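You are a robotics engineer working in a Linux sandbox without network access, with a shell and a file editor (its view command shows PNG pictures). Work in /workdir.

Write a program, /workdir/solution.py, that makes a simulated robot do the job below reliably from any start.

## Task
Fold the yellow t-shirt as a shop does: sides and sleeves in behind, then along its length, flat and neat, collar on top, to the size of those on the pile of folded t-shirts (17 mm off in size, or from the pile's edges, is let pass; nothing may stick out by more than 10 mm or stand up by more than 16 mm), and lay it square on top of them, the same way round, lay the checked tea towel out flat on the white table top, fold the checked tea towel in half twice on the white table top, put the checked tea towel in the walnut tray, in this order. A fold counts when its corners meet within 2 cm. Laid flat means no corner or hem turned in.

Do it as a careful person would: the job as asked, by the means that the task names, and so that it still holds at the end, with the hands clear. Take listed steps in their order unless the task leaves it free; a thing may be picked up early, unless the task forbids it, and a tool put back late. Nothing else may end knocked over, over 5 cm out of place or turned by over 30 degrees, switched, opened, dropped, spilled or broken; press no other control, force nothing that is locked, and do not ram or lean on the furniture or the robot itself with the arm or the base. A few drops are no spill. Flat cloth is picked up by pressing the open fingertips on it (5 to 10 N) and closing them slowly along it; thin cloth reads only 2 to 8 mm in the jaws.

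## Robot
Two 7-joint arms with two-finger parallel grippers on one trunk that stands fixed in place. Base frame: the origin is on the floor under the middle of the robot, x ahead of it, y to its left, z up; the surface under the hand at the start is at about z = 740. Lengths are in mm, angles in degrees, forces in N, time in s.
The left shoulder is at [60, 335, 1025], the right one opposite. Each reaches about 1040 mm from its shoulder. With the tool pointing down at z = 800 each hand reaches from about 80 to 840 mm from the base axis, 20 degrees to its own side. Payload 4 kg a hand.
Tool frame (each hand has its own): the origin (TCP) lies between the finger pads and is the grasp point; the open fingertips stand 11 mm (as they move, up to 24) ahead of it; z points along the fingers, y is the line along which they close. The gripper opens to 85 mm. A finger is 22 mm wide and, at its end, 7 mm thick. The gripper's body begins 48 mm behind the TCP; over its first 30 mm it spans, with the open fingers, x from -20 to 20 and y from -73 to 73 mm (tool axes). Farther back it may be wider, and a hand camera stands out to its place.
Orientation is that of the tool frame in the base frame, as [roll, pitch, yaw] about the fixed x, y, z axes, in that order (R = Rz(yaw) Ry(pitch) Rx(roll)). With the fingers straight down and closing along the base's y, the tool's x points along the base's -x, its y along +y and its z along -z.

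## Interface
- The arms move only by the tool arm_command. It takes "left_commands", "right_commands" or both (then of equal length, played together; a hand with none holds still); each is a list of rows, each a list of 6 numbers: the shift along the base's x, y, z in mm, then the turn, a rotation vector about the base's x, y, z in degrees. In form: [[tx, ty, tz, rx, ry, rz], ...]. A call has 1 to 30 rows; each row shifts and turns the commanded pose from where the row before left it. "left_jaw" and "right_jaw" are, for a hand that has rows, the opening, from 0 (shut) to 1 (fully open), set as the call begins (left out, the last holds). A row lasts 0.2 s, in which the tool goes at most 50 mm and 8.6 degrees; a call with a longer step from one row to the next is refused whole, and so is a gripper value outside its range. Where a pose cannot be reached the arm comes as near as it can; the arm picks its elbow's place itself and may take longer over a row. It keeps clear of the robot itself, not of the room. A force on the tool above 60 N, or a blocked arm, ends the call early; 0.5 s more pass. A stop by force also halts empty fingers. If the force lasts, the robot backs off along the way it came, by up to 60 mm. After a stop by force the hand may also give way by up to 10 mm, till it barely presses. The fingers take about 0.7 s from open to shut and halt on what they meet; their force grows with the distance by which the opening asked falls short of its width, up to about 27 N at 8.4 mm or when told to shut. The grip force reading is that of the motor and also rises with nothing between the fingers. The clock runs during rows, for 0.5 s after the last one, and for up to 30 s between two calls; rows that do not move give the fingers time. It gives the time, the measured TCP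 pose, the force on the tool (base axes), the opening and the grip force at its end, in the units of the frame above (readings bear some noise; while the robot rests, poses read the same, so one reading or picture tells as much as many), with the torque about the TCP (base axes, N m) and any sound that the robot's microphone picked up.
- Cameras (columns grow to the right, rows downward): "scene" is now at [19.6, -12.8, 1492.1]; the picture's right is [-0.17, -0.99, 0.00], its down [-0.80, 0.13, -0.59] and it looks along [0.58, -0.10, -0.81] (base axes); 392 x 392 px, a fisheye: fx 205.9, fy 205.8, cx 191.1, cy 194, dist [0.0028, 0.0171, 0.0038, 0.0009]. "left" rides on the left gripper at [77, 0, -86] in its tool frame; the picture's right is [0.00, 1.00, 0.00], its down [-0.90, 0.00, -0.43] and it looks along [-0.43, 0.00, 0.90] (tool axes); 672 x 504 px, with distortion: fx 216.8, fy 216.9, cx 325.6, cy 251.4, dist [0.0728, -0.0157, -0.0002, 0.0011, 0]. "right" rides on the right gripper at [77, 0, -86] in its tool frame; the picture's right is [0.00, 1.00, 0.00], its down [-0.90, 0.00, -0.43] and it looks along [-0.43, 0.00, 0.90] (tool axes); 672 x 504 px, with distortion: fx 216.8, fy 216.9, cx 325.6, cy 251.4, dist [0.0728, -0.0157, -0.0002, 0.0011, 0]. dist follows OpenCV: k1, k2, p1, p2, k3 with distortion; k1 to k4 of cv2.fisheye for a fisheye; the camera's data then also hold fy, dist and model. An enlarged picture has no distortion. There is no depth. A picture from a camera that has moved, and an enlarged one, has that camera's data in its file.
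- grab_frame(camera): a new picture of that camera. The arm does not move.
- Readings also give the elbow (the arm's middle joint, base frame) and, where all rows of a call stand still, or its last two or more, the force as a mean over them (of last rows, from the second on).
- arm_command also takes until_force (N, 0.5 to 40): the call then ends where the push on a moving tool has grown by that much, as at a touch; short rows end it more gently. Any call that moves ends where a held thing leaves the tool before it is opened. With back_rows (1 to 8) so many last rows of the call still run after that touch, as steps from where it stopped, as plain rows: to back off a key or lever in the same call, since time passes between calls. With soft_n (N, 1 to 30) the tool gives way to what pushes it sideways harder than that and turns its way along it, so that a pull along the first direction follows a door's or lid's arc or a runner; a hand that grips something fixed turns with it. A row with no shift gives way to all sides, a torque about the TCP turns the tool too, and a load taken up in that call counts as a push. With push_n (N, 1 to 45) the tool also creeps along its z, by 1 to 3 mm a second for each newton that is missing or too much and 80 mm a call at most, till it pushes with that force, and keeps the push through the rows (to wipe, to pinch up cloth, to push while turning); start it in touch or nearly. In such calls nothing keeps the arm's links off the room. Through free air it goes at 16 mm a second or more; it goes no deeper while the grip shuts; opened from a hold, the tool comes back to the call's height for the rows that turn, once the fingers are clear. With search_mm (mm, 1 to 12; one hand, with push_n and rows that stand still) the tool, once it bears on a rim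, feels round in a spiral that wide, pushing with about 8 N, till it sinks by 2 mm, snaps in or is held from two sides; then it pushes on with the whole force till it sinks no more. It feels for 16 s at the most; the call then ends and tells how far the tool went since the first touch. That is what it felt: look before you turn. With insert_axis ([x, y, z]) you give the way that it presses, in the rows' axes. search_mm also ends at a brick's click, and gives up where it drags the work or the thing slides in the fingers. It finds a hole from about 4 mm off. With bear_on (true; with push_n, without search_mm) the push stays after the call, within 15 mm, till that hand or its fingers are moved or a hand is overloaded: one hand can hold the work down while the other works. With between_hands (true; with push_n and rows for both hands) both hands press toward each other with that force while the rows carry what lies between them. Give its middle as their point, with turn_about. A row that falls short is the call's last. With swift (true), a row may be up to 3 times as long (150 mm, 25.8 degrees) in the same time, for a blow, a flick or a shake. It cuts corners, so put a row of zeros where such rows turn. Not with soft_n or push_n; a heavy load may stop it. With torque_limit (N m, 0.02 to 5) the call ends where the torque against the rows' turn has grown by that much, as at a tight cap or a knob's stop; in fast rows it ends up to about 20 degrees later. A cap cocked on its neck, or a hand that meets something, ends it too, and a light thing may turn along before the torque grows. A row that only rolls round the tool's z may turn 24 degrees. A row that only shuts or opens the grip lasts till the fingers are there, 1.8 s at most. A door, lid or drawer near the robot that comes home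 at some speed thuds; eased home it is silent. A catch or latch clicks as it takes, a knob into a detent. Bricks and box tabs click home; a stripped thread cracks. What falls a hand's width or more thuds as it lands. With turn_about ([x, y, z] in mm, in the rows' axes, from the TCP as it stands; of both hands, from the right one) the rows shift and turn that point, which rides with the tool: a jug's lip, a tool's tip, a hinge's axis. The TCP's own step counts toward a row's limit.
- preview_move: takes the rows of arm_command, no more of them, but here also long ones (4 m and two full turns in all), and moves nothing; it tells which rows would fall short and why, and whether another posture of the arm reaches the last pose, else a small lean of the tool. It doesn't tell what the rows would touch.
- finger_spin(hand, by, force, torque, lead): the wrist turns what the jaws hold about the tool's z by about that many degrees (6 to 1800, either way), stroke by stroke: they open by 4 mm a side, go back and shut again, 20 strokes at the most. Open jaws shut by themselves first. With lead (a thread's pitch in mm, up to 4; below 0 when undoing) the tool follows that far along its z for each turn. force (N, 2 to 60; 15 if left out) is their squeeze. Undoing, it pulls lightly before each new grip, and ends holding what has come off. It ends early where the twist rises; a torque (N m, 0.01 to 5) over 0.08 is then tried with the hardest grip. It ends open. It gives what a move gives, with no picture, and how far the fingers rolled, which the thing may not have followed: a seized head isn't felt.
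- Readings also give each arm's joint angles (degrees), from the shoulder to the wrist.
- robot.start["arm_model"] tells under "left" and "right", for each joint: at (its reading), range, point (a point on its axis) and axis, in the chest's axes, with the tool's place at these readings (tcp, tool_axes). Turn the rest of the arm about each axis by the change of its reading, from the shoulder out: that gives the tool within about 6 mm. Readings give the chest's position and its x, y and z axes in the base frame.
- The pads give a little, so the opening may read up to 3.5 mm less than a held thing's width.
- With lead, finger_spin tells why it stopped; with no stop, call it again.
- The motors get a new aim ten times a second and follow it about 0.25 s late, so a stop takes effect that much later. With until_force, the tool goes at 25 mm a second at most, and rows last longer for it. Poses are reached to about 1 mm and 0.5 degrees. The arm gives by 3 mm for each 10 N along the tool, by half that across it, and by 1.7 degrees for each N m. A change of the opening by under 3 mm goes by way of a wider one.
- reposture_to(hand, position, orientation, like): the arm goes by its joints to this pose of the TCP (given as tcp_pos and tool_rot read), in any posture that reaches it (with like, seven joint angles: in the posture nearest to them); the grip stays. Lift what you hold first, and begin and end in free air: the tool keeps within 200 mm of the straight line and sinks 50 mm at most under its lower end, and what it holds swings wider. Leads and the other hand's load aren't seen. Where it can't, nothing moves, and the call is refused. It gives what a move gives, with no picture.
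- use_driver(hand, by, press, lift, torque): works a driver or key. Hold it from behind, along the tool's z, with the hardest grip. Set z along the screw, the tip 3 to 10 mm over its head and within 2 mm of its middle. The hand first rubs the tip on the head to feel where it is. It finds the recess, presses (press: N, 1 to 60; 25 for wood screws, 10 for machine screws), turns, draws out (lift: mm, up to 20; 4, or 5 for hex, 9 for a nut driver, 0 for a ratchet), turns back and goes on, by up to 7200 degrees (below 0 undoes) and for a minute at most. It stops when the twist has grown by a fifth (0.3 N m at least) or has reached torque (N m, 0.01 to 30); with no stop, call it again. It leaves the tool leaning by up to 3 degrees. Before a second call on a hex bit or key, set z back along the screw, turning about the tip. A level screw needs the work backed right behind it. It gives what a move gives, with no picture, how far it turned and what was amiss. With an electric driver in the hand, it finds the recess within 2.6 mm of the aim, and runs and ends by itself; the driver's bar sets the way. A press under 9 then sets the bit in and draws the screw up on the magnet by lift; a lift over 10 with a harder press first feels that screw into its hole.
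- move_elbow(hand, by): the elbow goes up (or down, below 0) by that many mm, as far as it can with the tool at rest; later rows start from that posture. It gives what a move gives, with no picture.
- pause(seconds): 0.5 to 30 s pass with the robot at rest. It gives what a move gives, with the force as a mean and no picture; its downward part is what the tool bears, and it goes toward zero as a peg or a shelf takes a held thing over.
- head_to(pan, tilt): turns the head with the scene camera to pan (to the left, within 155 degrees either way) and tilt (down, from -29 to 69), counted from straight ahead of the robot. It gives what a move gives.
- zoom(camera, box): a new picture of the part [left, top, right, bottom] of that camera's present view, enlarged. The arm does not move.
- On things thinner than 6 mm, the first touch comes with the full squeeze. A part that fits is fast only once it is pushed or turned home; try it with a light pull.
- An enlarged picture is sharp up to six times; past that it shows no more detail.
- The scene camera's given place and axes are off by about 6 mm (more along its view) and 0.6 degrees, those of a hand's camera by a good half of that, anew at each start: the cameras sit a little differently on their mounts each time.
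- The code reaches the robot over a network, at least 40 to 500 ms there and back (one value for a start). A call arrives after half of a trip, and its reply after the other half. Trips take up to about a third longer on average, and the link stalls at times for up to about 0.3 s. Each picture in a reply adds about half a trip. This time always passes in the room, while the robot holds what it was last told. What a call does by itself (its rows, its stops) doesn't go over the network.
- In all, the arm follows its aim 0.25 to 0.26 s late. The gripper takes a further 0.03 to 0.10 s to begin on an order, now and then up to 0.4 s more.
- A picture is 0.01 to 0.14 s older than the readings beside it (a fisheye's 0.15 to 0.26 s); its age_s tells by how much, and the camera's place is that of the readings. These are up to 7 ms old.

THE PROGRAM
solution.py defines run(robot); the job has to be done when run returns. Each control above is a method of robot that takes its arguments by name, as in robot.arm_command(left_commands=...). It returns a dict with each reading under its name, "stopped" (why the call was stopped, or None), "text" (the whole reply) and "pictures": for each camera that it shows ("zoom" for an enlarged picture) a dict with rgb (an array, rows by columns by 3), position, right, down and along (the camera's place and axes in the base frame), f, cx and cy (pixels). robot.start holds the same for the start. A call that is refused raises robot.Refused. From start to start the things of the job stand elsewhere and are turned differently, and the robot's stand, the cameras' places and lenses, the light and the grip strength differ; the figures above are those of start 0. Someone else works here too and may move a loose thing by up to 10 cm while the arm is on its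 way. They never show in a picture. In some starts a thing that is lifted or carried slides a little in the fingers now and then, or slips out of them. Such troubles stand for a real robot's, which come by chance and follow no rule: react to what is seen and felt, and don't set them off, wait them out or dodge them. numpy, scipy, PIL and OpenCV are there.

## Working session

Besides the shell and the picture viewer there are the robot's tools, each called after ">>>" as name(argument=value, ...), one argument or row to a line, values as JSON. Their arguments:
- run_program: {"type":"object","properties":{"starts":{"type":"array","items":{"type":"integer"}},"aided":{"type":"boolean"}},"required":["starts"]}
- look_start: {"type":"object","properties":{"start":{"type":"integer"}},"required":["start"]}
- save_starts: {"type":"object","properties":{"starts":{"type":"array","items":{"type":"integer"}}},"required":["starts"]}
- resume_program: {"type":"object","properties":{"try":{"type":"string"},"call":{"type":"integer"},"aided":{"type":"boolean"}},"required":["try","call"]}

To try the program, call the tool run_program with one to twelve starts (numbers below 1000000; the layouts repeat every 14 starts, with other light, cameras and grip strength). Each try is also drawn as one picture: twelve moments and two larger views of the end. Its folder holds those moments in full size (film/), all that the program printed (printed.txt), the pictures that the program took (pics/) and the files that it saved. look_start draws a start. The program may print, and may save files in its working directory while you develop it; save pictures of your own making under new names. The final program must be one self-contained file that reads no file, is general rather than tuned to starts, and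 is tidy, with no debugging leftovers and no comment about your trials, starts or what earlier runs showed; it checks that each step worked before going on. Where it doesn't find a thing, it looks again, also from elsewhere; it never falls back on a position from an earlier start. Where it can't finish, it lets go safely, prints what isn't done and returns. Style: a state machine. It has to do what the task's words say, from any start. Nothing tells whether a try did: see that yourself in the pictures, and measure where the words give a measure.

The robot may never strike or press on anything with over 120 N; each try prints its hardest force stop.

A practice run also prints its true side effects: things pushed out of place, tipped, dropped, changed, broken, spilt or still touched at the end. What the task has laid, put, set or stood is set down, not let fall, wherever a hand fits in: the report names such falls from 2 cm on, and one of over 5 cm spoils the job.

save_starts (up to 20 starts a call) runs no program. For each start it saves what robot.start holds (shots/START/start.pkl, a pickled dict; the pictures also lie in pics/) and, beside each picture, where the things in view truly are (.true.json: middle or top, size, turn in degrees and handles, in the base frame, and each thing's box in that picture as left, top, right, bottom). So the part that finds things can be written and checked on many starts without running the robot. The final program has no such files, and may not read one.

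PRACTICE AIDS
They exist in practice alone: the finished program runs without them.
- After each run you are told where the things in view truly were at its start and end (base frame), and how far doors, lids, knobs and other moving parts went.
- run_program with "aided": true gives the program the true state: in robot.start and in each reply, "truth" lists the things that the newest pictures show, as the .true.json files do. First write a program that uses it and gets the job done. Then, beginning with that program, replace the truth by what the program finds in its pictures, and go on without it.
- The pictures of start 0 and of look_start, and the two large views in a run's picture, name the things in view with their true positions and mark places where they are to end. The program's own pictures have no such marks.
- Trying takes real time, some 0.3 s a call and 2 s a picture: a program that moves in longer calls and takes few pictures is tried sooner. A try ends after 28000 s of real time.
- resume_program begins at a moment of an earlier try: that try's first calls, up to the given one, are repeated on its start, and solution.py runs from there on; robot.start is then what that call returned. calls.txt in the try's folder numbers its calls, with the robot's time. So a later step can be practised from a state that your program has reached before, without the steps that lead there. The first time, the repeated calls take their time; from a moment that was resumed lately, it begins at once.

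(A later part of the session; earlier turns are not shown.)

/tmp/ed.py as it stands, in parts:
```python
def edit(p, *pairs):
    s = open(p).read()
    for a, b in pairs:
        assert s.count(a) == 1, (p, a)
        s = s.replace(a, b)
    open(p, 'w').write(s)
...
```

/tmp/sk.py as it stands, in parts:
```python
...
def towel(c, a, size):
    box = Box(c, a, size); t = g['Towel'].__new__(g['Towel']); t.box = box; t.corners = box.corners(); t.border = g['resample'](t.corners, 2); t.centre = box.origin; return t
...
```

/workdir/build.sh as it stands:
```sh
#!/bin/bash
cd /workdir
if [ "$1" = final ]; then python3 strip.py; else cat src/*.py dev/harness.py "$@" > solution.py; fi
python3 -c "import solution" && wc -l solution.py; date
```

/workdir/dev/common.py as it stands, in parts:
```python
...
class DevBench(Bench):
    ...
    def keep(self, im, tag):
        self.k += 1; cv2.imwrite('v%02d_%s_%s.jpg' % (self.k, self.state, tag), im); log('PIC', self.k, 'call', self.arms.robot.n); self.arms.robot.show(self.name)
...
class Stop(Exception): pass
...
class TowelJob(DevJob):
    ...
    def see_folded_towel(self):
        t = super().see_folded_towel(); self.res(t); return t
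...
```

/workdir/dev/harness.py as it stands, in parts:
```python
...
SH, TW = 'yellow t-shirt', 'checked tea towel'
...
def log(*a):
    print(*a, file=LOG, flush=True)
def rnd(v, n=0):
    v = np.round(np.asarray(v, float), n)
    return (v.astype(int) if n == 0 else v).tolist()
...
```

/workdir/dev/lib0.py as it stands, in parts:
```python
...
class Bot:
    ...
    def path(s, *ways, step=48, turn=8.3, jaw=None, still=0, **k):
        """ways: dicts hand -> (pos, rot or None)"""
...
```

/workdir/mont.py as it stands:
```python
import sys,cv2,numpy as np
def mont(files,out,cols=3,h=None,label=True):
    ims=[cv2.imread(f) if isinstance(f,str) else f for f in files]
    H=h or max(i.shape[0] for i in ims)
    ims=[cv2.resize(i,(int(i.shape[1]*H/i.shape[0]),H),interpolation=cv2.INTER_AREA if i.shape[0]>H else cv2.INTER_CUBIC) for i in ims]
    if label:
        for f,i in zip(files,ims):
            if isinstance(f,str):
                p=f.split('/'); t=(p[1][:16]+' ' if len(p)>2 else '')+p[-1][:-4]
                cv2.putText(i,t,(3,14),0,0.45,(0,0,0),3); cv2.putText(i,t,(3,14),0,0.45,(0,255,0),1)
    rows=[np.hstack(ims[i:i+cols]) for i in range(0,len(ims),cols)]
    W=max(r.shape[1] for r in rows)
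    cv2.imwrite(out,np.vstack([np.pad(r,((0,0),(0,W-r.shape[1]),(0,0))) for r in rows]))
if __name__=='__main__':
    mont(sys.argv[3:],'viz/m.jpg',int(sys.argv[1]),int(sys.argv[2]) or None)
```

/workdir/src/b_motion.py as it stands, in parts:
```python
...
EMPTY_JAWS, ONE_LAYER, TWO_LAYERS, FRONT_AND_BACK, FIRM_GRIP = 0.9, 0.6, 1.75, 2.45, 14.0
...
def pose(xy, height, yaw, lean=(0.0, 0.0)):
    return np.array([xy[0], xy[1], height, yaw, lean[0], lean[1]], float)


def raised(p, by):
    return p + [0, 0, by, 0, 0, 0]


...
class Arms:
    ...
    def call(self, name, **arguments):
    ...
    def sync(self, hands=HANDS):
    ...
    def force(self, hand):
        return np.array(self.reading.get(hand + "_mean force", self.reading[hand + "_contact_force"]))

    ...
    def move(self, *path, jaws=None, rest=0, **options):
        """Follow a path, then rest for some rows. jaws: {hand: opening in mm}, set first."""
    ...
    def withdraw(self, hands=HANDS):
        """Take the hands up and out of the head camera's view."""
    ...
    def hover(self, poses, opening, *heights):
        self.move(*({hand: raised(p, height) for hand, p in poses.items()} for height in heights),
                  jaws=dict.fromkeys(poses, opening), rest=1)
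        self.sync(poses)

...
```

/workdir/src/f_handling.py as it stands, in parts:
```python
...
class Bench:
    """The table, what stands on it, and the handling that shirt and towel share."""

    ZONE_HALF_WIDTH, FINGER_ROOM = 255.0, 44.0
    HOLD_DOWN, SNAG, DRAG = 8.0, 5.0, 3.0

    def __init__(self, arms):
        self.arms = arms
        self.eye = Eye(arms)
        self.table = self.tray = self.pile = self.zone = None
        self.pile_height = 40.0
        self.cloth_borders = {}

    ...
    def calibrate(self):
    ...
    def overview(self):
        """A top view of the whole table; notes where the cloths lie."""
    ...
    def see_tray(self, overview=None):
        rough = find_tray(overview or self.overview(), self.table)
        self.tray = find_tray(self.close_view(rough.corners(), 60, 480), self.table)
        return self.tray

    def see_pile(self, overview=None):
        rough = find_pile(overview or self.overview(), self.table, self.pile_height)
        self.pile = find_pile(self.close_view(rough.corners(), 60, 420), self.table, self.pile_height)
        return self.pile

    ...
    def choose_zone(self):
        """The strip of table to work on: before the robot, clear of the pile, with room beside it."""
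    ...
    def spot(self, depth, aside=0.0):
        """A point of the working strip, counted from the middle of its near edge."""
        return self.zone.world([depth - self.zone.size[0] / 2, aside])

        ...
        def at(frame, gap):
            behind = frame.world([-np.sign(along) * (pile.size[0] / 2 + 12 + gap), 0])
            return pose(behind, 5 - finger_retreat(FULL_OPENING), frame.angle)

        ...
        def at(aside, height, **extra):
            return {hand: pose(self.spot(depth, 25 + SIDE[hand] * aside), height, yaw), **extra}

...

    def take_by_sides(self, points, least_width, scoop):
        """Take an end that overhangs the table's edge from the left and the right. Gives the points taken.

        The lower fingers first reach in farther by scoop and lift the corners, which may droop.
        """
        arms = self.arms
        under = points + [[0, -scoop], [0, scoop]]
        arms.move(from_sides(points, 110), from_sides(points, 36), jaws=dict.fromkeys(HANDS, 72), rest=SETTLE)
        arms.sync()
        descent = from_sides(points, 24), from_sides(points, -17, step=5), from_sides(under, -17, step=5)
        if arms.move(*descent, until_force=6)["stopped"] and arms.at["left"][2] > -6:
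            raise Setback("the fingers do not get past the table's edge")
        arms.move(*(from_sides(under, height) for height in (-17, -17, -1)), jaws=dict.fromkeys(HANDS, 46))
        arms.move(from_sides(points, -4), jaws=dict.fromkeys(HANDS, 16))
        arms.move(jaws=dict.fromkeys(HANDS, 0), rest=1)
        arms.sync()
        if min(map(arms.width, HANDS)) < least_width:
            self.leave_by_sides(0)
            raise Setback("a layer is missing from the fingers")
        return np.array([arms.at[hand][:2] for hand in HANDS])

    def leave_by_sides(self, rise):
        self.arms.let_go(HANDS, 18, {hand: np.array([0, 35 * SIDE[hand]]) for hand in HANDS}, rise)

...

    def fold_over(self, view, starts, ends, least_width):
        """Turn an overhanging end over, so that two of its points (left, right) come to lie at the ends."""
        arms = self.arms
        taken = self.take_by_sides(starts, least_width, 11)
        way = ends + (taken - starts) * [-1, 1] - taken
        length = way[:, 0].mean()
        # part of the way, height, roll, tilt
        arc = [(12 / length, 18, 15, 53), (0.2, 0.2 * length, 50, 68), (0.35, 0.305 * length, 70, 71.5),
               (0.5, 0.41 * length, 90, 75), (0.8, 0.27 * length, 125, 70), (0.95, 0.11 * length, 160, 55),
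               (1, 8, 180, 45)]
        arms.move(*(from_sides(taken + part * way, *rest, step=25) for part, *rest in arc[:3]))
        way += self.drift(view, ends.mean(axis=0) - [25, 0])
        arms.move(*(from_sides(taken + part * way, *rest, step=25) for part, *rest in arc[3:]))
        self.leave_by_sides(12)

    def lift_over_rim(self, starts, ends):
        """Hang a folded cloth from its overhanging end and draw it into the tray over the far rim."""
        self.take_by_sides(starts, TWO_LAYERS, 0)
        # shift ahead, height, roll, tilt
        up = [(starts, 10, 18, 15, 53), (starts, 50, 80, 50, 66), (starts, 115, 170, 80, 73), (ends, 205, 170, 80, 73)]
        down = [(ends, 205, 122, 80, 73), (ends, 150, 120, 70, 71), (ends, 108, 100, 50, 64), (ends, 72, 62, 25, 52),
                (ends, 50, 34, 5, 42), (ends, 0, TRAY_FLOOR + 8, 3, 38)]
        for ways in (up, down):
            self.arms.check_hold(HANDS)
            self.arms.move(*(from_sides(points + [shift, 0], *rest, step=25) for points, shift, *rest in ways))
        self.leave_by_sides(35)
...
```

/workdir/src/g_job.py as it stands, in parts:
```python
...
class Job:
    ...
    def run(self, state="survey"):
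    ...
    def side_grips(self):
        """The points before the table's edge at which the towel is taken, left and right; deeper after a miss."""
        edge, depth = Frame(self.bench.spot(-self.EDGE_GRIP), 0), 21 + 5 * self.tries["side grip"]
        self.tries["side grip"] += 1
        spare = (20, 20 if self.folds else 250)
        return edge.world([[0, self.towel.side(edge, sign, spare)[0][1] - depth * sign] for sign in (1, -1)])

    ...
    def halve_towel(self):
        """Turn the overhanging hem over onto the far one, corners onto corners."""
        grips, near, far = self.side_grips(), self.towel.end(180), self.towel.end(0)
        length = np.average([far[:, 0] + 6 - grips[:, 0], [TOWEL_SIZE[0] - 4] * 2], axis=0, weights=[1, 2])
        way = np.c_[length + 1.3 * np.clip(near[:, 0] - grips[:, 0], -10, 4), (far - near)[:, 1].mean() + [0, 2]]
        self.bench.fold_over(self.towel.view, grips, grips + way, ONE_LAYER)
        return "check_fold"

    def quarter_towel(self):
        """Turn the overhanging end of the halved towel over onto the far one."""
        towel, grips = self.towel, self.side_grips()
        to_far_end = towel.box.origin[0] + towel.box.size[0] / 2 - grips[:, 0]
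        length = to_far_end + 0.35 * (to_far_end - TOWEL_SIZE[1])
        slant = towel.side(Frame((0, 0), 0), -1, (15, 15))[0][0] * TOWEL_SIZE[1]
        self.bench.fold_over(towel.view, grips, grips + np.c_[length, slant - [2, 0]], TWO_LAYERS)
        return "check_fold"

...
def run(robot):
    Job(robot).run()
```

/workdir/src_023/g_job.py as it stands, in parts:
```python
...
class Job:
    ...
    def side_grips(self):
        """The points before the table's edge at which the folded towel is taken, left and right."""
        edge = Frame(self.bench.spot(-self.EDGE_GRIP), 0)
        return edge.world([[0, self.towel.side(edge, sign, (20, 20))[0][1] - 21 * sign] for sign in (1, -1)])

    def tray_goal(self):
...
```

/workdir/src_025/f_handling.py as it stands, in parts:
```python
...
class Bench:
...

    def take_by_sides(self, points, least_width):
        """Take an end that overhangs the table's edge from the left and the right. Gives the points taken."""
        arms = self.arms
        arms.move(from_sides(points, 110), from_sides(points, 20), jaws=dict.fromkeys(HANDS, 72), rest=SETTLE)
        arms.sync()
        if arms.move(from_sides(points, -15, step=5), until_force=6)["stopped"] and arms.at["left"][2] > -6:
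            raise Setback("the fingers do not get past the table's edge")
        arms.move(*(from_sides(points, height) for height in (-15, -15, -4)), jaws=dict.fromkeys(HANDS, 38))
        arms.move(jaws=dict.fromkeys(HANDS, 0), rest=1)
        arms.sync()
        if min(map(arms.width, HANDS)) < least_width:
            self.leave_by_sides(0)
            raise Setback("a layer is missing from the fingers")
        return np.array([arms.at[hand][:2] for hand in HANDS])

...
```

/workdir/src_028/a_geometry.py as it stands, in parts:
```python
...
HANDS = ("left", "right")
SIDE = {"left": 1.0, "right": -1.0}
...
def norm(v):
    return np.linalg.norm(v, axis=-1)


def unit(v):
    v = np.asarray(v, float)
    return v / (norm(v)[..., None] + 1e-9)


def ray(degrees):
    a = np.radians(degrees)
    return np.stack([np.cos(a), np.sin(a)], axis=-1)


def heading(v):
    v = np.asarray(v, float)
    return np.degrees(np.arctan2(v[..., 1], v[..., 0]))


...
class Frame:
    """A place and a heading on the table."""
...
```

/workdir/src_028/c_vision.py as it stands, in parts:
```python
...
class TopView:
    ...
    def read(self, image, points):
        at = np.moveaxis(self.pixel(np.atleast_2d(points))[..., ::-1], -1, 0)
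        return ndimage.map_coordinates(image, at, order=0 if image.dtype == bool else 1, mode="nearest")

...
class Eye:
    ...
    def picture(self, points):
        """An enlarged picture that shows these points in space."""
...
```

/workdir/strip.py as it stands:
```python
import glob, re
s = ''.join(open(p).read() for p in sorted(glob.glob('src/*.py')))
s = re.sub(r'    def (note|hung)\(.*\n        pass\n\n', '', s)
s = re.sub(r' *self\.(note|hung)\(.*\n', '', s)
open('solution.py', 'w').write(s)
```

View /workdir/viz/m.jpg

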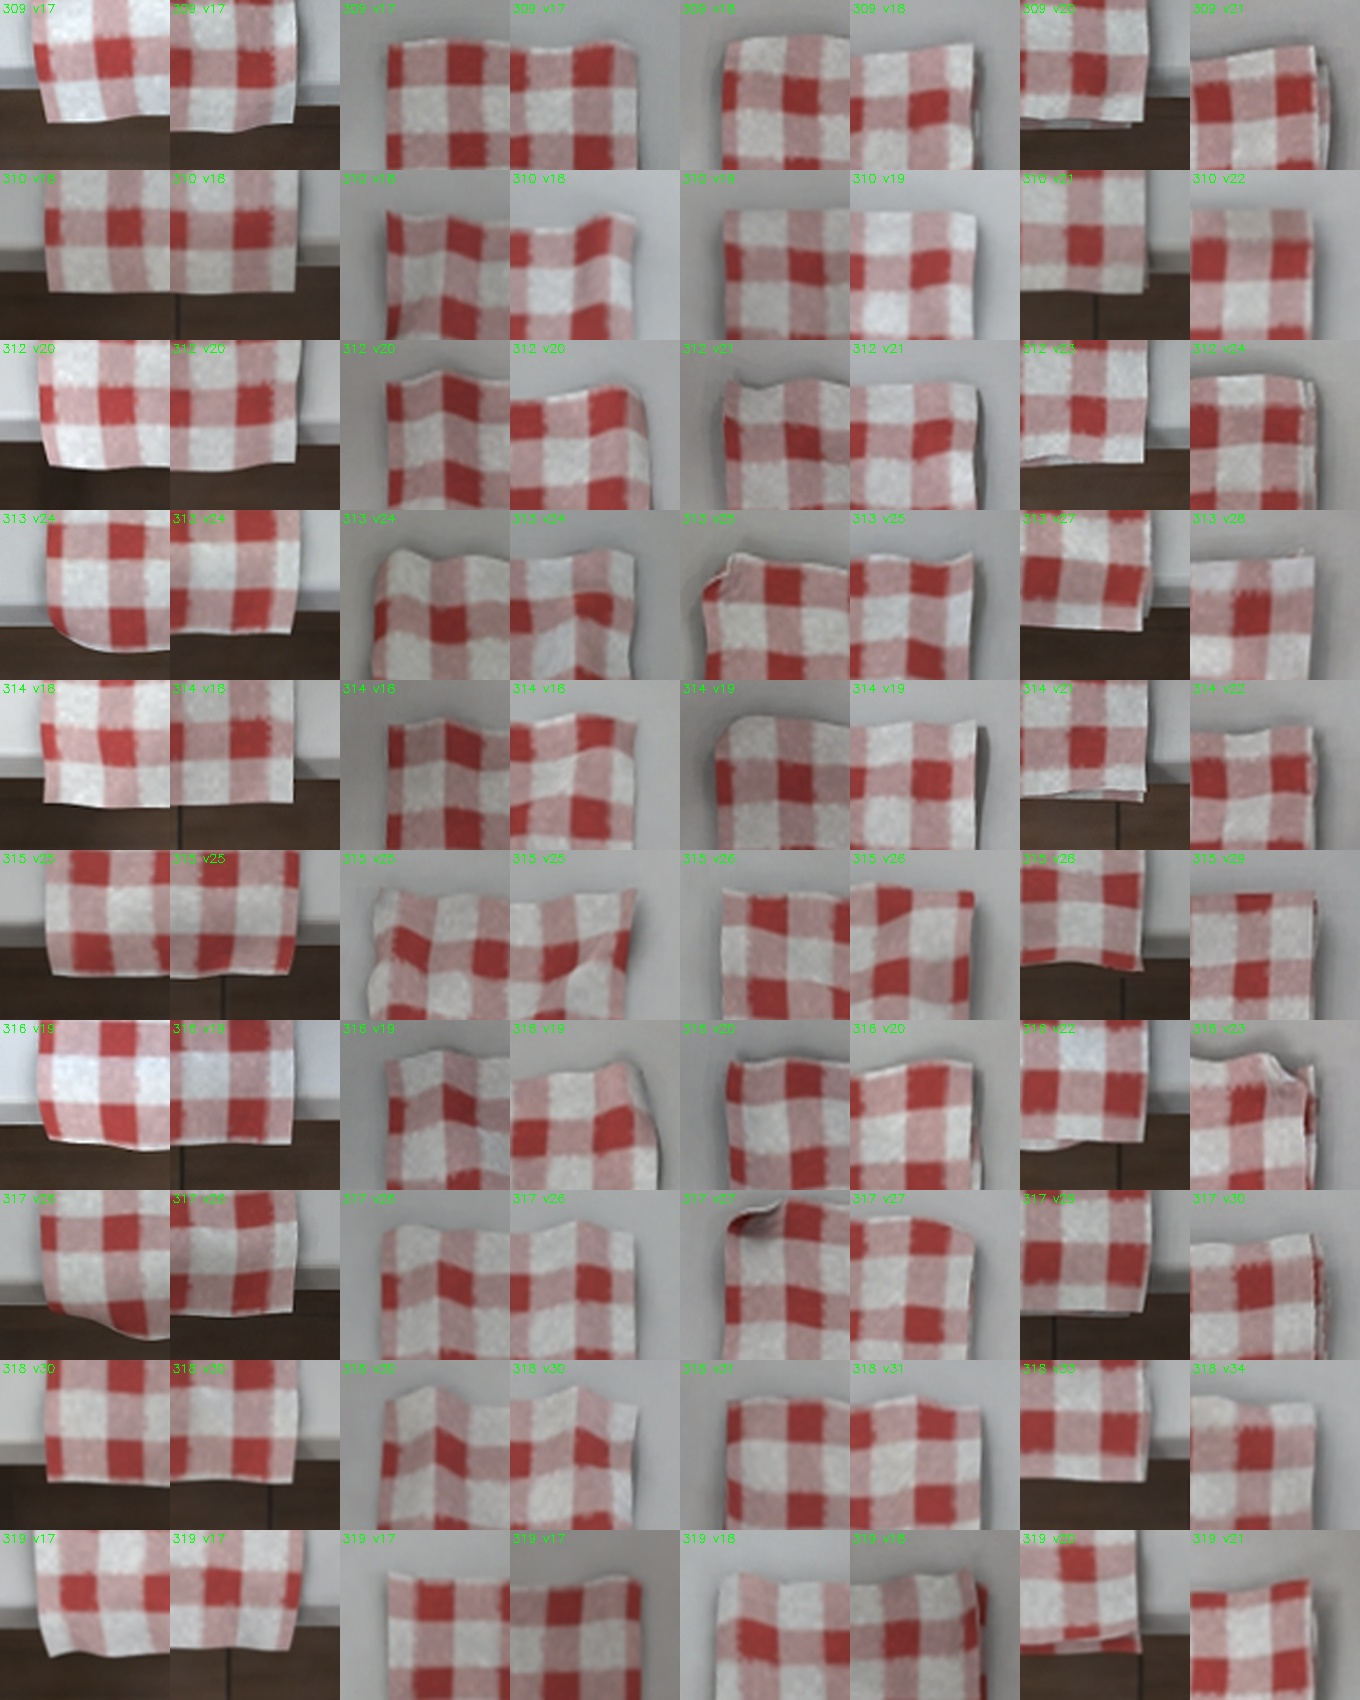

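```bash
cd /workdir; cat > /tmp/sz.py <<'EOF'
import glob,re,numpy as np
out=[];allz=[]
for f in sorted(glob.glob('runs/01[6-9]*/log.txt')+glob.glob('runs/02*/log.txt')):
    prev=None; st=None
    for l in open(f):
        if l.startswith('STATE') and 'spread_towel' not in l: st=l.split()[1]
        if l.startswith('RES spread'):
            m=re.search(r'sides (\[.*?\]) z (\[.*?\])',l); cur=(eval(m.group(1)),eval(m.group(2))) if m else None
            if cur and prev and st=='smooth_towel':
                allz+=cur[1]
                for i in range(4):
                    if prev[1][i]>=9: out.append((prev[1][i],prev[0][i]+prev[0][i-1],cur[1][i],cur[0][i]+cur[0][i-1]))
            prev=cur
print(' '.join('%d(%d)>%d(%d)'%o for o in sorted(out))); print(np.bincount(np.clip(allz,0,30)))
EOF
python3 /tmp/sz.py
```

```text
9(-82)>5(-48) 9(-42)>5(-24) 9(-34)>7(-10) 9(-29)>9(-33) 9(-25)>9(-1) 9(-23)>6(-22) 9(-22)>8(-10) 9(-17)>8(-17) 9(-16)>5(-2) 9(-16)>9(-9) 9(-11)>8(-12) 9(-11)>8(-2) 9(-11)>9(-25) 9(-2)>8(-12) 10(-81)>1(-72) 10(-47)>12(-60) 10(-35)>5(-14) 10(-33)>8(-18) 10(-26)>3(-19) 10(-12)>13(-18) 10(-11)>6(-13) 10(-11)>11(-12) 10(-6)>9(-5) 11(-108)>4(-100) 11(-108)>11(-102) 11(-79)>4(-70) 11(-78)>7(-70) 11(-37)>15(-28) 11(-33)>9(-16) 11(-31)>6(-19) 11(-26)>8(-19) 11(-19)>7(-10) 11(-17)>8(-12) 11(-15)>8(-7) 11(-13)>8(-26) 11(-12)>11(-9) 12(-60)>4(-52) 12(-43)>12(-19) 12(-42)>-10(-39) 12(-42)>8(-23) 12(-37)>5(-30) 12(-35)>8(-31) 12(-33)>6(-17) 12(-33)>13(-8) 12(-31)>14(-42) 12(-19)>10(-10) 12(-14)>6(-8) 12(-7)>12(-6) 12(-6)>12(-6) 13(-55)>7(-27) 13(-23)>11(-18) 13(-16)>10(-11) 13(-13)>13(-7) 13(-11)>8(-6) 13(-11)>12(-7) 13(-11)>13(-18) 13(-8)>14(-6) 14(-46)>11(-45) 14(-29)>13(-12) 14(-26)>7(-16) 14(-24)>14(-28) 14(-24)>15(-11) 14(-18)>13(-11) 14(-17)>7(-14) 14(-16)>12(-31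) 14(-12)>14(-9) 14(-11)>13(-5) 15(-79)>2(-50) 15(-69)>10(-52) 15(-57)>5(-22) 15(-43)>10(-25) 15(-27)>14(-29) 15(-18)>8(-14) 16(-36)>9(-11) 16(-13)>14(-12) 17(-48)>1(-39) 18(-49)>18(-54) 19(-121)>33(-88) 19(-52)>17(-45) 19(-25)>17(-15) 19(-18)>21(-27) 20(-82)>17(-70) 20(-15)>9(-29) 21(-43)>21(-37) 21(-37)>19(-18) 22(-99)>12(-76) 22(-75)>19(-61) 22(-18)>25(-26) 23(-44)>19(-18) 25(-95)>18(-49) 25(-33)>22(-18) 30(-62)>10(-89) 33(-54)>21(-16) 34(-100)>30(-62)
[  6 446  69  50  46  30  22  19  21  13   7   6   7   7   6   3   0   4
   3   4   0   3   1   0   0   1   0   0   0   0   2]
```

```bash
cd /workdir; for s in 231 235 237 245 249 251 254 263 265; do echo $s $(grep "STATE halve" runs/025_start$s/log.txt | tail -1); done; ls dev; cat dev/e10.py; cat dev/e11.py; head -5 runs/025_start251/calls.txt; ls runs | tail -42 | head -8
```

```text
231 STATE halve_towel call 214 sim 368.9 real 1125
235 STATE halve_towel call 203 sim 426.4 real 1560
237 STATE halve_towel call 127 sim 243.8 real 633
245 STATE halve_towel call 144 sim 253.5 real 815
249 STATE halve_towel call 175 sim 294.6 real 882
251 STATE halve_towel call 188 sim 363.1 real 958
254 STATE halve_towel call 197 sim 384.5 real 1096
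263 STATE halve_towel call 123 sim 221.5 real 619
265 STATE halve_towel call 153 sim 258.9 real 802
common.py
corr4.pkl
cz.py
e1.py
e10.py
e11.py
e12.py
e13.py
e2.py
e3.py
e4.py
e5.py
e6.py
e7.py
e8.py
e9.py
fake.py
fake2.py
fake3.py
fake4.py
fake5.py
fake6.py
grips.py
harness.py
lg.sh
lib0.py
off.py
p.py
r.py
r.sh
s.sh
sh.py
st.py
t1.py
t2.py
t3.py
t4.py
t5.py
t6.py
t7.py
t8.py
tl.sh
topm.py
w.py
class J(TowelJob):
    REAL_LIMIT = 2500; LENIENT = ('folded shirt', 'towel in the tray')
    def return_tray(self): raise Stop('end')
    def check_shirt(self):
        r = super().check_shirt(); self.bench.top(self.bench.pile.origin, 230); return r
def exp(robot):
    j = J(robot)
    if start_number() % 14 in (7, 11, 2, 13): j.survey(); j.packet_offset = (1, 0, 0); j.run('park_tray')
    else: j.run()
class J(TowelJob):
    LENIENT = ('towel in the tray', "towel's fold"); REAL_LIMIT = 1200
    def quick(self):
        b = self.bench; b.state = 'q'; self.arms.withdraw(); b.calibrate(); v = b.overview(); b.pile_height = 42
        self.tray_home = b.see_tray(v); self.pile_home = b.see_pile(v); b.choose_zone()
    def peek(self): self.bench.state = 'spread_towel'; self.see_towel()
    def fetch_tray(self): raise Stop('end')
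    def check_fold(self):
        if self.folds == 1 and self.visits['quarter_towel']: self.see_folded_towel(); raise Stop('end')
        return super().check_fold()
def exp(robot):
    j = J(robot); j.quick(); a = j.arms
    a.move({'left': pose((640, 180), 200, 90), 'right': pose((640, -80), 200, 90)})
    for i in range(3): a.move({h: a.at[h] for h in HANDS})
    j.peek(); j.slide_towel(j.overhang()); j.run('edge_towel')
1 1.3 s head_to
2 1.5 s grab_frame
3 11.2 s reposture_to
4 17.1 s reposture_to
5 20.1 s arm_command
025_start251
025_start254
025_start259
025_start263
025_start265
026_start249
027_start266
027_start267
```

```bash
cd /workdir; cat > dev/e14.py <<'EOF'
class J(TowelJob):
    def quick(self):
        b = self.bench; b.state = 'q'; self.arms.withdraw(); b.calibrate(); v = b.overview(); b.pile_height = 42
        self.tray_home = b.see_tray(v); self.pile_home = b.see_pile(v); b.choose_zone()
    def corners(self, tag):
        c = np.array(self.arms.robot.truth[TW]['own_corners']); b = self.bench; b.state = tag
        p = c[getattr(self, 'i', 0)]
        b.keep(b.eye.picture(np.array([p + 30, p - 30])).data['rgb'][:, :, ::-1], 'z')
        c = np.array(self.arms.robot.truth[TW]['own_corners']) - [0, 0, 740]; print(tag, rnd(c[0] - c[3]), rnd(c[1] - c[2]), rnd(c[:, 2])); return c
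def exp(robot):
    j = J(robot); j.quick(); a = j.arms; b = j.bench
    j.see_folded_towel(); j.halve_towel(); j.see_folded_towel()
    c = np.array(robot.truth[TW]['own_corners']) - [0, 0, 740]; j.i = i = c[:, 2].argmax(); j.corners('half')
    k = c[3 - i, :2]; hand = 'left' if k[1] > c[:, 1].mean() else 'right'; out = unit([1, SIDE[hand]]); yaw = heading(out) - 90 * SIDE[hand]
    P = lambda d, h: {hand: pose(k + d * out, h, yaw)}
    def clear(tag): a.move({hand: raised(a.at[hand], 30)}, {hand: pose(k + [-60, 220 * SIDE[hand]], 100, yaw)}, rest=3); j.corners(tag)
    def start(h): a.move(P(-45, 80), P(-45, 25), jaws={hand: 0}, rest=3); a.sync(); a.move({**P(-45, h), 'step': 10})
    start(4.5); a.move({**P(15, 4.5), 'step': 6}); clear('skim')
    start(4.5); a.move({**P(-22, 4.5), 'step': 6})
    for d in (-22, -12, -4):
        a.move({**P(d, 4.5), 'step': 6}); a.move({**P(d, -7), 'step': 4}, rest=10); print(rnd(a.force(hand))); a.move(P(d, 4.5))
    clear('press')
    a.call('pause', seconds=10); j.corners('wait')
EOF
./build.sh dev/common.py dev/e14.py
```

```text
2241 solution.py
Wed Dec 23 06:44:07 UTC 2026
```

>>> resume_program(
  try="025_start245",
  call=144,
  aided=true,
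)

```text
start 245: the program ran to its end; ended at 339 s after 55 calls; force stops 0; side effects: none; picture: runs/030_start245/film.png
truly, at the start (base frame, mm): yellow t-shirt middle [778.0, 440.0, 773.0], its own corners (two of the hem, then the upper outer ends) [[727.0, 360.0, 742.0], [703.0, 535.0, 745.0], [773.0, 508.0, 741.0], [782.0, 419.0, 741.0]], the middle of its top edge [795.0, 505.0, 742.0], 19% lying open; checked tea towel middle [536.0, 351.0, 763.0], its own corners [[489.0, 358.0, 741.0], [454.0, 304.0, 774.0], [639.0, 329.0, 741.0], [611.0, 456.0, 743.0]], 20% lying open; white table top top [699.0, 10.0, 740.0], turned 90.0 degrees; linen tray top [788.0, -356.0, 746.0], turned 76.0 degrees; folded blue t-shirt middle [511.0, -268.0, 771.0], turned -2.0 degrees; folded green t-shirt middle [522.0, -258.0, 750.0], turned -5.0 degrees
truly, at the end (base frame, mm): yellow t-shirt middle [778.0, 440.0, 773.0], its own corners (two of the hem, then the upper outer ends) [[727.0, 360.0, 742.0], [703.0, 535.0, 745.0], [773.0, 508.0, 741.0], [782.0, 419.0, 741.0]], the middle of its top edge [795.0, 505.0, 742.0], 19% lying open; checked tea towel middle [657.0, 86.0, 742.0], its own corners [[762.0, 229.0, 745.0], [760.0, -62.0, 745.0], [762.0, -60.0, 745.0], [763.0, 232.0, 741.0]], 51% lying open; white table top top [699.0, 10.0, 740.0], turned 90.0 degrees; linen tray top [788.0, -356.0, 746.0], turned 76.0 degrees; long brass spacer middle [569.0, 708.0, 773.0], turned -90.0 degrees; long brass spacer middle [569.0, 758.0, 773.0], turned -90.0 degrees; pin block middle [569.0, 760.0, 752.0], turned -90.0 degrees; folded blue t-shirt middle [511.0, -268.0, 771.0], turned -2.0 degrees; nylon collar middle [424.0, 685.0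, 745.0], turned -90.0 degrees; burr spindle middle [569.0, 810.0, 820.0], turned -90.0 degrees; iron bridge middle [489.0, 760.0, 748.0], turned -90.0 degrees; folded green t-shirt middle [522.0, -258.0, 750.0], turned -5.0 degrees; grind wheel middle [424.0, 760.0, 746.0], turned -90.0 degrees; domed nut middle [359.0, 695.0, 751.0], turned -90.0 degrees
half [-1, -6, 4] [-2, -2, 0] [5, 5, 5, 1]
skim [-2, -3, 3] [-2, -2, 0] [4, 5, 5, 1]
[-2, 1, 11]
[-2, 1, 10]
[-2, 1, 8]
press [-1, -3, 4] [-2, -2, 0] [5, 5, 5, 1]
wait [-1, -3, 4] [-2, -2, 0] [5, 5, 5, 1]
```

```bash
cd /workdir; python3 - <<'EOF'
s=open('src_025/f_handling.py').read(); i=s.index('    def take_by_sides'); j=s.index('    def leave_by_sides'); old=s[i:j]; print(old)
e=open('dev/e14.py').read()
old=old.replace('def take_by_sides(self, points, least_width)','def old_take(self, points, least_width, scoop)')
e='class Bench(Bench):\n'+old+e.replace('    j.see_folded_towel(); j.halve_towel()','    b.take_by_sides = b.old_take\n    j.see_folded_towel(); j.halve_towel()').replace('P(d, -7)','P(d, -10)')
open('dev/e14.py','w').write(e)
EOF
./build.sh dev/common.py dev/e14.py
```

```text
    def take_by_sides(self, points, least_width):
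        """Take an end that overhangs the table's edge from the left and the right. Gives the points taken."""
        arms = self.arms
        arms.move(from_sides(points, 110), from_sides(points, 20), jaws=dict.fromkeys(HANDS, 72), rest=SETTLE)
        arms.sync()
        if arms.move(from_sides(points, -15, step=5), until_force=6)["stopped"] and arms.at["left"][2] > -6:
            raise Setback("the fingers do not get past the table's edge")
        arms.move(*(from_sides(points, height) for height in (-15, -15, -4)), jaws=dict.fromkeys(HANDS, 38))
        arms.move(jaws=dict.fromkeys(HANDS, 0), rest=1)
        arms.sync()
        if min(map(arms.width, HANDS)) < least_width:
            self.leave_by_sides(0)
            raise Setback("a layer is missing from the fingers")
        return np.array([arms.at[hand][:2] for hand in HANDS])


2258 solution.py
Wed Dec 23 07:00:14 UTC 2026
```

>>> resume_program(
  try="025_start245",
  call=144,
  aided=true,
)

```text
start 245: the program ran to its end; ended at 338 s after 54 calls; force stops 0; side effects: none; picture: runs/031_start245/film.png
truly, at the start (base frame, mm): yellow t-shirt middle [778.0, 440.0, 773.0], its own corners (two of the hem, then the upper outer ends) [[727.0, 360.0, 742.0], [703.0, 535.0, 745.0], [773.0, 508.0, 741.0], [782.0, 419.0, 741.0]], the middle of its top edge [795.0, 505.0, 742.0], 19% lying open; checked tea towel middle [536.0, 351.0, 763.0], its own corners [[489.0, 358.0, 741.0], [454.0, 304.0, 774.0], [639.0, 329.0, 741.0], [611.0, 456.0, 743.0]], 20% lying open; white table top top [699.0, 10.0, 740.0], turned 90.0 degrees; linen tray top [788.0, -356.0, 746.0], turned 76.0 degrees; folded blue t-shirt middle [511.0, -268.0, 771.0], turned -2.0 degrees; folded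 green t-shirt middle [522.0, -258.0, 750.0], turned -5.0 degrees
truly, at the end (base frame, mm): yellow t-shirt middle [778.0, 440.0, 773.0], its own corners (two of the hem, then the upper outer ends) [[727.0, 360.0, 742.0], [703.0, 535.0, 745.0], [773.0, 508.0, 741.0], [782.0, 419.0, 741.0]], the middle of its top edge [795.0, 505.0, 742.0], 19% lying open; checked tea towel middle [659.0, 90.0, 742.0], its own corners [[764.0, 237.0, 752.0], [762.0, -55.0, 746.0], [764.0, -59.0, 746.0], [767.0, 233.0, 741.0]], 50% lying open; white table top top [699.0, 10.0, 740.0], turned 90.0 degrees; linen tray top [788.0, -356.0, 746.0], turned 76.0 degrees; long brass spacer middle [569.0, 708.0, 773.0], turned -90.0 degrees; long brass spacer middle [569.0, 758.0, 773.0], turned -90.0 degrees; pin block middle [569.0, 760.0, 752.0], turned -90.0 degrees; folded blue t-shirt middle [511.0, -268.0, 771.0], turned -2.0 degrees; nylon collar middle [424.0, 685.0, 745.0], turned -90.0 degrees; burr spindle middle [569.0, 810.0, 820.0], turned -90.0 degrees; iron bridge middle [489.0, 760.0, 748.0], turned -90.0 degrees; folded green t-shirt middle [522.0, -258.0, 750.0], turned -5.0 degrees; grind wheel middle [424.0, 760.0, 746.0], turned -90.0 degrees; domed nut middle [359.0, 695.0, 751.0], turned -90.0 degrees
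half [-5, -4, 18] [-2, 4, 0] [19, 6, 6, 1]
skim [-3, 3, 11] [-2, 4, 0] [12, 6, 6, 1]
[-3, 0, 14]
[-3, 1, 13]
[-3, 0, 12]
press [-3, 4, 11] [-2, 4, 0] [12, 6, 6, 1]
wait [-3, 4, 11] [-2, 4, 0] [12, 6, 6, 1]
```

```bash
cd /workdir; ls runs/029_start309 | grep -v "^[cv][0-9]"; cat > /tmp/tr.py <<'EOF'
import numpy as np,sys
def show(D):
  R=[]
  for s,(m,c) in D.items():
    c=np.array(c,float); d=c.mean(0)[:2]-m; a=np.arctan2(d[1],d[0])-np.arctan2(-109,73); A=np.array([[np.cos(a),np.sin(a),0],[-np.sin(a),np.cos(a),0],[0,0,1]])
    b=np.argmin([2*c[i,2]+c[3-i,2]-c[i^1,2] for i in range(4)]); r=(c[[3-b,b^2,b^1]]-c[b])@A.T; R.append(r)
    print(s,np.round(r).astype(int).tolist(),'max3d %.1f xy %.1f'%(np.linalg.norm(c[:,None]-c,axis=-1).max(),np.linalg.norm((c[:,None]-c)[...,:2],axis=-1).max()))
  print(np.median(R,0).round(1).tolist())
if __name__=='__main__': show({309:((798,-307),[[912,-255,748],[907,-244,751],[906,-250,758],[909,-255,747]]),310:((685,45),[[609,-57,749],[612,-58,753],[608,-53,756],[609,-55,747]]),312:((713,-241),[[651,-352,751],[654,-353,753],[651,-347,756],[650,-351,748]]),313:((575,-42),[[680,-110,747],[669,-121,765],[677,-111,765],[668,-107,759]]),314:((730,-182),[[664,-290,748],[661,-289,753],[655,-283,756],[664,-287,747]]),315:((775,-356),[[809,-477,761],[820,-468,751],[815,-475,753],[815,-477,755]]),316:((747,-306),[[785,-424,747],[778,-409,762],[794,-424,755],[790,-421,752]]),317:((674,-17),[[770,-97,747],[765,-96,764],[769,-94,763],[753,-85,754]]),318:((556,-185),[[464,-267,747],[460,-268,752],[459,-272,748],[469,-270,747]]),319:((732,-219),[[801,-321,752],[805,-322,749],[804,-321,747],[798,-325,762]])})
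EOF
python3 /tmp/tr.py
```

```text
calls.txt
film
film.png
log.txt
pics
printed.txt
solution.py
309 [[0, -3, 1], [11, 3, 4], [5, 4, 11]] max3d 12.7 xy 12.1
310 [[2, -1, 2], [4, 2, 6], [-2, 0, 9]] max3d 9.3 xy 6.4
312 [[1, 0, 3], [4, 3, 5], [-3, 3, 8]] max3d 9.0 xy 6.7
313 [[-10, 7, 12], [-3, 0, 18], [-14, -6, 18]] max3d 23.8 xy 15.6
314 [[3, -1, 1], [1, -4, 6], [-7, -7, 9]] max3d 13.9 xy 11.4
315 [[-3, -8, 2], [-2, -10, 4], [-8, -12, 10]] max3d 17.4 xy 14.2
316 [[4, 4, 5], [9, 2, 8], [-11, 13, 15]] max3d 23.0 xy 21.9
317 [[-13, 16, 7], [0, 3, 16], [-5, 2, 17]] max3d 22.0 xy 20.8
318 [[4, 5, 0], [4, -6, 1], [0, -4, 5]] max3d 10.5 xy 10.2
319 [[1, -1, 2], [-3, 0, 5], [-6, -4, 15]] max3d 16.6 xy 7.6
[[1.2, -0.1, 2.0], [2.1, 1.0, 5.5], [-5.3, -2.1, 10.5]]
```

```bash
cd /workdir; cat > /tmp/e2.py <<'EOF'
import sys; sys.path.insert(0,'/tmp')
from ed import *
edit('src/f_handling.py',
('''    def fold_over(self, view, starts, ends, least_width):
        """Turn an overhanging end over, so that two of its points (left, right) come to lie at the ends."""
''','''    def fold_over(self, view, starts, ends, least_width):
        """Turn an overhanging end over, so that two of its points (left, right) come to lie at the ends.

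        Gives the corner that each hand has laid down.
        """
'''),
('''        self.leave_by_sides(12)
''','''        self.leave_by_sides(12)
        return {hand: end + [3, self.SIDE_GRIP * SIDE[hand]] for hand, end in zip(HANDS, taken + way)}

    def skim(self, corners, height):
        """Brush outward just over far corners of a folded cloth, which lays down any that stand up."""
        def at(beyond, above, **extra):
            return {**{hand: pose(corner + beyond * ray(45 * SIDE[hand]), height + above, 135 * SIDE[hand])
                       for hand, corner in corners.items()}, **extra}

        self.arms.hover(at(-48, 0), 0, 70, 22, 22, 22)
        self.arms.move(at(-48, 0, step=8), at(16, 0, step=6), at(20, 60))
'''),
('    ZONE_HALF_WIDTH, FINGER_ROOM = 255.0, 44.0\n','    ZONE_HALF_WIDTH, FINGER_ROOM, SIDE_GRIP = 255.0, 44.0, 21.0\n'))
edit('src/g_job.py',
('''        edge, depth = Frame(self.bench.spot(-self.EDGE_GRIP), 0), 21 + 5 * self.tries["side grip"]
''','''        edge = Frame(self.bench.spot(-self.EDGE_GRIP), 0)
        depth = self.bench.SIDE_GRIP + 5 * self.tries["side grip"]
'''),
('''        self.bench.fold_over(self.towel.view, grips, grips + way, ONE_LAYER)
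''','''        corners = self.bench.fold_over(self.towel.view, grips, grips + way, ONE_LAYER)
        self.bench.skim(corners, 4.8)
'''),
('''        self.bench.fold_over(towel.view, grips, grips + np.c_[length, slant - [2, 0]], TWO_LAYERS)
''','''        corners = self.bench.fold_over(towel.view, grips, grips + np.c_[length, slant - [2, 0]], TWO_LAYERS)
        self.bench.skim({"right": corners["right"]}, 7.5)
'''))
EOF
python3 /tmp/e2.py; python3 - <<'EOF'
e=open('/workdir/dev/e14.py').read(); e=e[:e.index('def exp(')]
e+='''def exp(robot):
    j = J(robot); j.quick(); a = j.arms; b = j.bench
    b.take_by_sides = b.old_take; skim = b.skim
    def rel(tag):
        b.eye.picture(np.array([[450, -100, 740], [800, 250, 740.]])); c = np.array(robot.truth[TW]['own_corners']) - [0, 0, 740]
        print(tag, rnd(c), round(norm(c[:, None] - c).max()))
    def logged(*x): rel('before'); skim(*x); rel('after')
    b.skim = logged
    def stop(): raise Stop('end')
    j.fetch_tray = stop
    j.see_folded_towel(); j.run('halve_towel')
'''
open('/workdir/dev/e15.py','w').write(e)
EOF
./build.sh dev/common.py dev/e15.py
```

```text
2270 solution.py
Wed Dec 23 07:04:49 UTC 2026
```

>>> resume_program(
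  try="025_start245",
  call=144,
  aided=true,
)

```text
start 245: the program ran to its end; ended at 384 s after 80 calls; force stops 0; side effects: none; picture: runs/032_start245/film.png
truly, at the start (base frame, mm): yellow t-shirt middle [778.0, 440.0, 773.0], its own corners (two of the hem, then the upper outer ends) [[727.0, 360.0, 742.0], [703.0, 535.0, 745.0], [773.0, 508.0, 741.0], [782.0, 419.0, 741.0]], the middle of its top edge [795.0, 505.0, 742.0], 19% lying open; checked tea towel middle [536.0, 351.0, 763.0], its own corners [[489.0, 358.0, 741.0], [454.0, 304.0, 774.0], [639.0, 329.0, 741.0], [611.0, 456.0, 743.0]], 20% lying open; white table top top [699.0, 10.0, 740.0], turned 90.0 degrees; linen tray top [788.0, -356.0, 746.0], turned 76.0 degrees; folded blue t-shirt middle [511.0, -268.0, 771.0], turned -2.0 degrees; folded green t-shirt middle [522.0, -258.0, 750.0], turned -5.0 degrees
truly, at the end (base frame, mm): yellow t-shirt middle [778.0, 440.0, 773.0], its own corners (two of the hem, then the upper outer ends) [[727.0, 360.0, 742.0], [703.0, 535.0, 745.0], [773.0, 508.0, 741.0], [782.0, 419.0, 741.0]], the middle of its top edge [795.0, 505.0, 742.0], 19% lying open; checked tea towel middle [394.0, 40.0, 742.0], its own corners [[465.0, -63.0, 746.0], [468.0, -60.0, 748.0], [459.0, -68.0, 747.0], [465.0, -63.0, 741.0]], 24% lying open; white table top top [699.0, 10.0, 740.0], turned 90.0 degrees; linen tray top [788.0, -356.0, 746.0], turned 76.0 degrees; domed nut middle [359.0, 695.0, 751.0], turned -90.0 degrees; nylon collar middle [424.0, 685.0, 745.0], turned -90.0 degrees; long brass spacer middle [569.0, 708.0, 773.0], turned -90.0 degrees; thumb nut middle [359.0, 760.0, 746.0], turned -90.0 degrees; grind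 wheel middle [424.0, 760.0, 746.0], turned -90.0 degrees; folded blue t-shirt middle [511.0, -268.0, 771.0], turned -2.0 degrees; iron bridge middle [489.0, 760.0, 748.0], turned -90.0 degrees; long brass spacer middle [569.0, 758.0, 773.0], turned -90.0 degrees; folded green t-shirt middle [522.0, -258.0, 750.0], turned -5.0 degrees; thumb nut middle [359.0, 820.0, 746.0], turned -90.0 degrees; burr spindle middle [569.0, 810.0, 820.0], turned -90.0 degrees; pin block middle [569.0, 760.0, 752.0], turned -90.0 degrees
before [[759, 236, 16], [764, -54, 7], [764, -58, 7], [765, 234, 1]] 294
after [[787, 202, 10], [798, -83, 62], [807, -87, 7], [787, 202, 1]] 292
before [[620, -66, 7], [623, -63, 8], [618, -66, 8], [620, -66, 1]] 8
after [[620, -66, 6], [624, -63, 8], [616, -70, 7], [620, -66, 1]] 11
<run_path>.Stop: end
```

```bash
cd /workdir; awk '/STATE halve/,/STATE check_fold/' runs/032_start245/log.txt | tail -22 | cut -c1-170;  awk '/STATE quarter/,/STATE check_fold/' runs/032_start245/log.txt | tail -10 | cut -c1-170; ls runs/032_start245/c0[34]*png
```

```text
24 arm_command real 8.9 (43) sim 279.4 rows 12  
      l [484.0, 233.9, 891.8] F[0.0, -1.0, -0.4] w1.6 g29 q[-40, 56, -23, 102, -49, 69, -11]
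      r [483.4, -57.3, 891.7] F[0.8, -0.2, -0.6] w1.4 g29 q[-13, 52, -14, 112, -77, 63, 1]
25 zoom real 1.3 (44)
26 arm_command real 12.9 (57) sim 283.8 rows 18  
      l [762.5, 230.3, 770.2] F[0.5, -0.9, 0.5] w1.6 g29 q[-8, 80, 7, 32, -52, 83, -156]
      r [761.3, -50.6, 771.2] F[-1.0, -0.1, 0.0] w1.4 g29 q[8, 78, 13, 34, -61, 74, -164]
27 arm_command real 3.3 (60) sim 284.9 rows 2 {'left_jaw': 0.21, 'right_jaw': 0.21} 
      l [762.1, 229.6, 776.1] F[-0.5, 0.2, -0.7] w17.6 g0 q[-8, 79, 7, 31, -52, 83, -157]
      r [761.0, -50.8, 777.4] F[0.0, -1.1, 0.7] w17.4 g0 q[8, 78, 13, 35, -61, 75, -164]
28 arm_command real 3.6 (64) sim 286.4 rows 4  
      l [760.3, 263.0, 869.4] F[0.2, -0.3, -0.8] w17.6 g0 q[-11, 72, 6, 31, -50, 89, -160]
      r [761.4, -86.8, 867.8] F[1.1, 0.9, 0.5] w17.4 g0 q[5, 70, 14, 34, -59, 82, -168]
29 zoom real 1.4 (65)
30 arm_command real 2.5 (68) sim 289.6 rows 12 {'left_jaw': 0.0, 'right_jaw': 0.0} 
      l [731.4, 200.4, 793.0] F[0.0, 0.3, -0.8] w0.0 g23 q[17, 66, 21, 42, -20, 74, -137]
      r [727.0, -23.4, 795.5] F[0.2, -0.4, -0.7] w0.2 g23 q[32, 71, 32, 34, -32, 74, -150]
31 arm_command real 9.7 (78) sim 293.7 rows 17  
      l [779.3, 246.3, 828.0] F[0.8, 0.1, 0.9] w0.0 g24 q[11, 69, 21, 30, -21, 79, -136]
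      r [774.1, -64.8, 828.2] F[-0.1, 0.7, 0.4] w0.2 g24 q[27, 70, 32, 30, -31, 74, -146]
32 zoom real 1.3 (79)
STATE check_fold call 32 sim 293.7 real 79
64 arm_command real 3.6 (215) sim 353.9 rows 4  
      l [616.4, 177.2, 865.3] F[-0.3, -0.2, -0.3] w17.4 g0 q[2, 51, 16, 82, -60, 73, -139]
      r [619.9, -94.1, 866.1] F[0.6, 1.0, 0.2] w18.4 g0 q[0, 51, -4, 81, -51, 60, -151]
65 zoom real 1.0 (216)
66 arm_command real 2.3 (218) sim 357.0 rows 12 {'right_jaw': 0.0} 
      r [588.2, -31.0, 791.5] F[-0.0, 0.2, -1.0] w0.1 g23 q[35, 55, 12, 68, -12, 58, -157]
67 arm_command real 9.1 (227) sim 360.8 rows 16  
      r [637.2, -74.4, 832.0] F[-0.3, -0.2, -0.1] w0.1 g23 q[29, 55, 13, 59, -12, 67, -152]
68 zoom real 1.8 (229)
STATE check_fold call 68 sim 360.8 real 229
runs/032_start245/c032_scene.png
runs/032_start245/c034_scene.png
runs/032_start245/c035_scene.png
runs/032_start245/c036_scene.png
runs/032_start245/c045_scene.png
runs/032_start245/c046_scene.png
```

```bash
cd /workdir; python3 mont.py 3 560 runs/032_start245/c029_scene.png runs/032_start245/c032_scene.png runs/032_start245/v02*.jpg; grep "^RES" runs/032_start245/log.txt
```

```text
RES q p1 c19 0.98 top 9 [-424, 1, -15] [-433, -2, -16] x [331, 339] z [-14, -7, 9, 1]
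RES check_f p2 c36 0.51 top 11 [0, -1, 9] [-1, 2, 2] x [787, 787] z [10, 7, 5, 1]
RES edge_to p3 c46 0.5 top 11 [-1, 0, 9] [1, 2, 2] x [377, 378] z [10, 7, 5, 1]
RES edge_to p4 c55 0.51 top 11 [-1, 1, 10] [0, 1, 2] x [330, 330] z [11, -2, -4, 1]
RES check_f p5 c71 0.26 top 19 rel [[0, 0, 6], [4, 3, 8], [-4, -4, 7], [0, 0, 1]] MAX 11 mean [620, -66]
RES edge_to p6 c80 0.24 top 19 rel [[1, 0, 6], [4, 4, 8], [-5, -4, 7], [1, 0, 1]] MAX 12 mean [464, -64]
```

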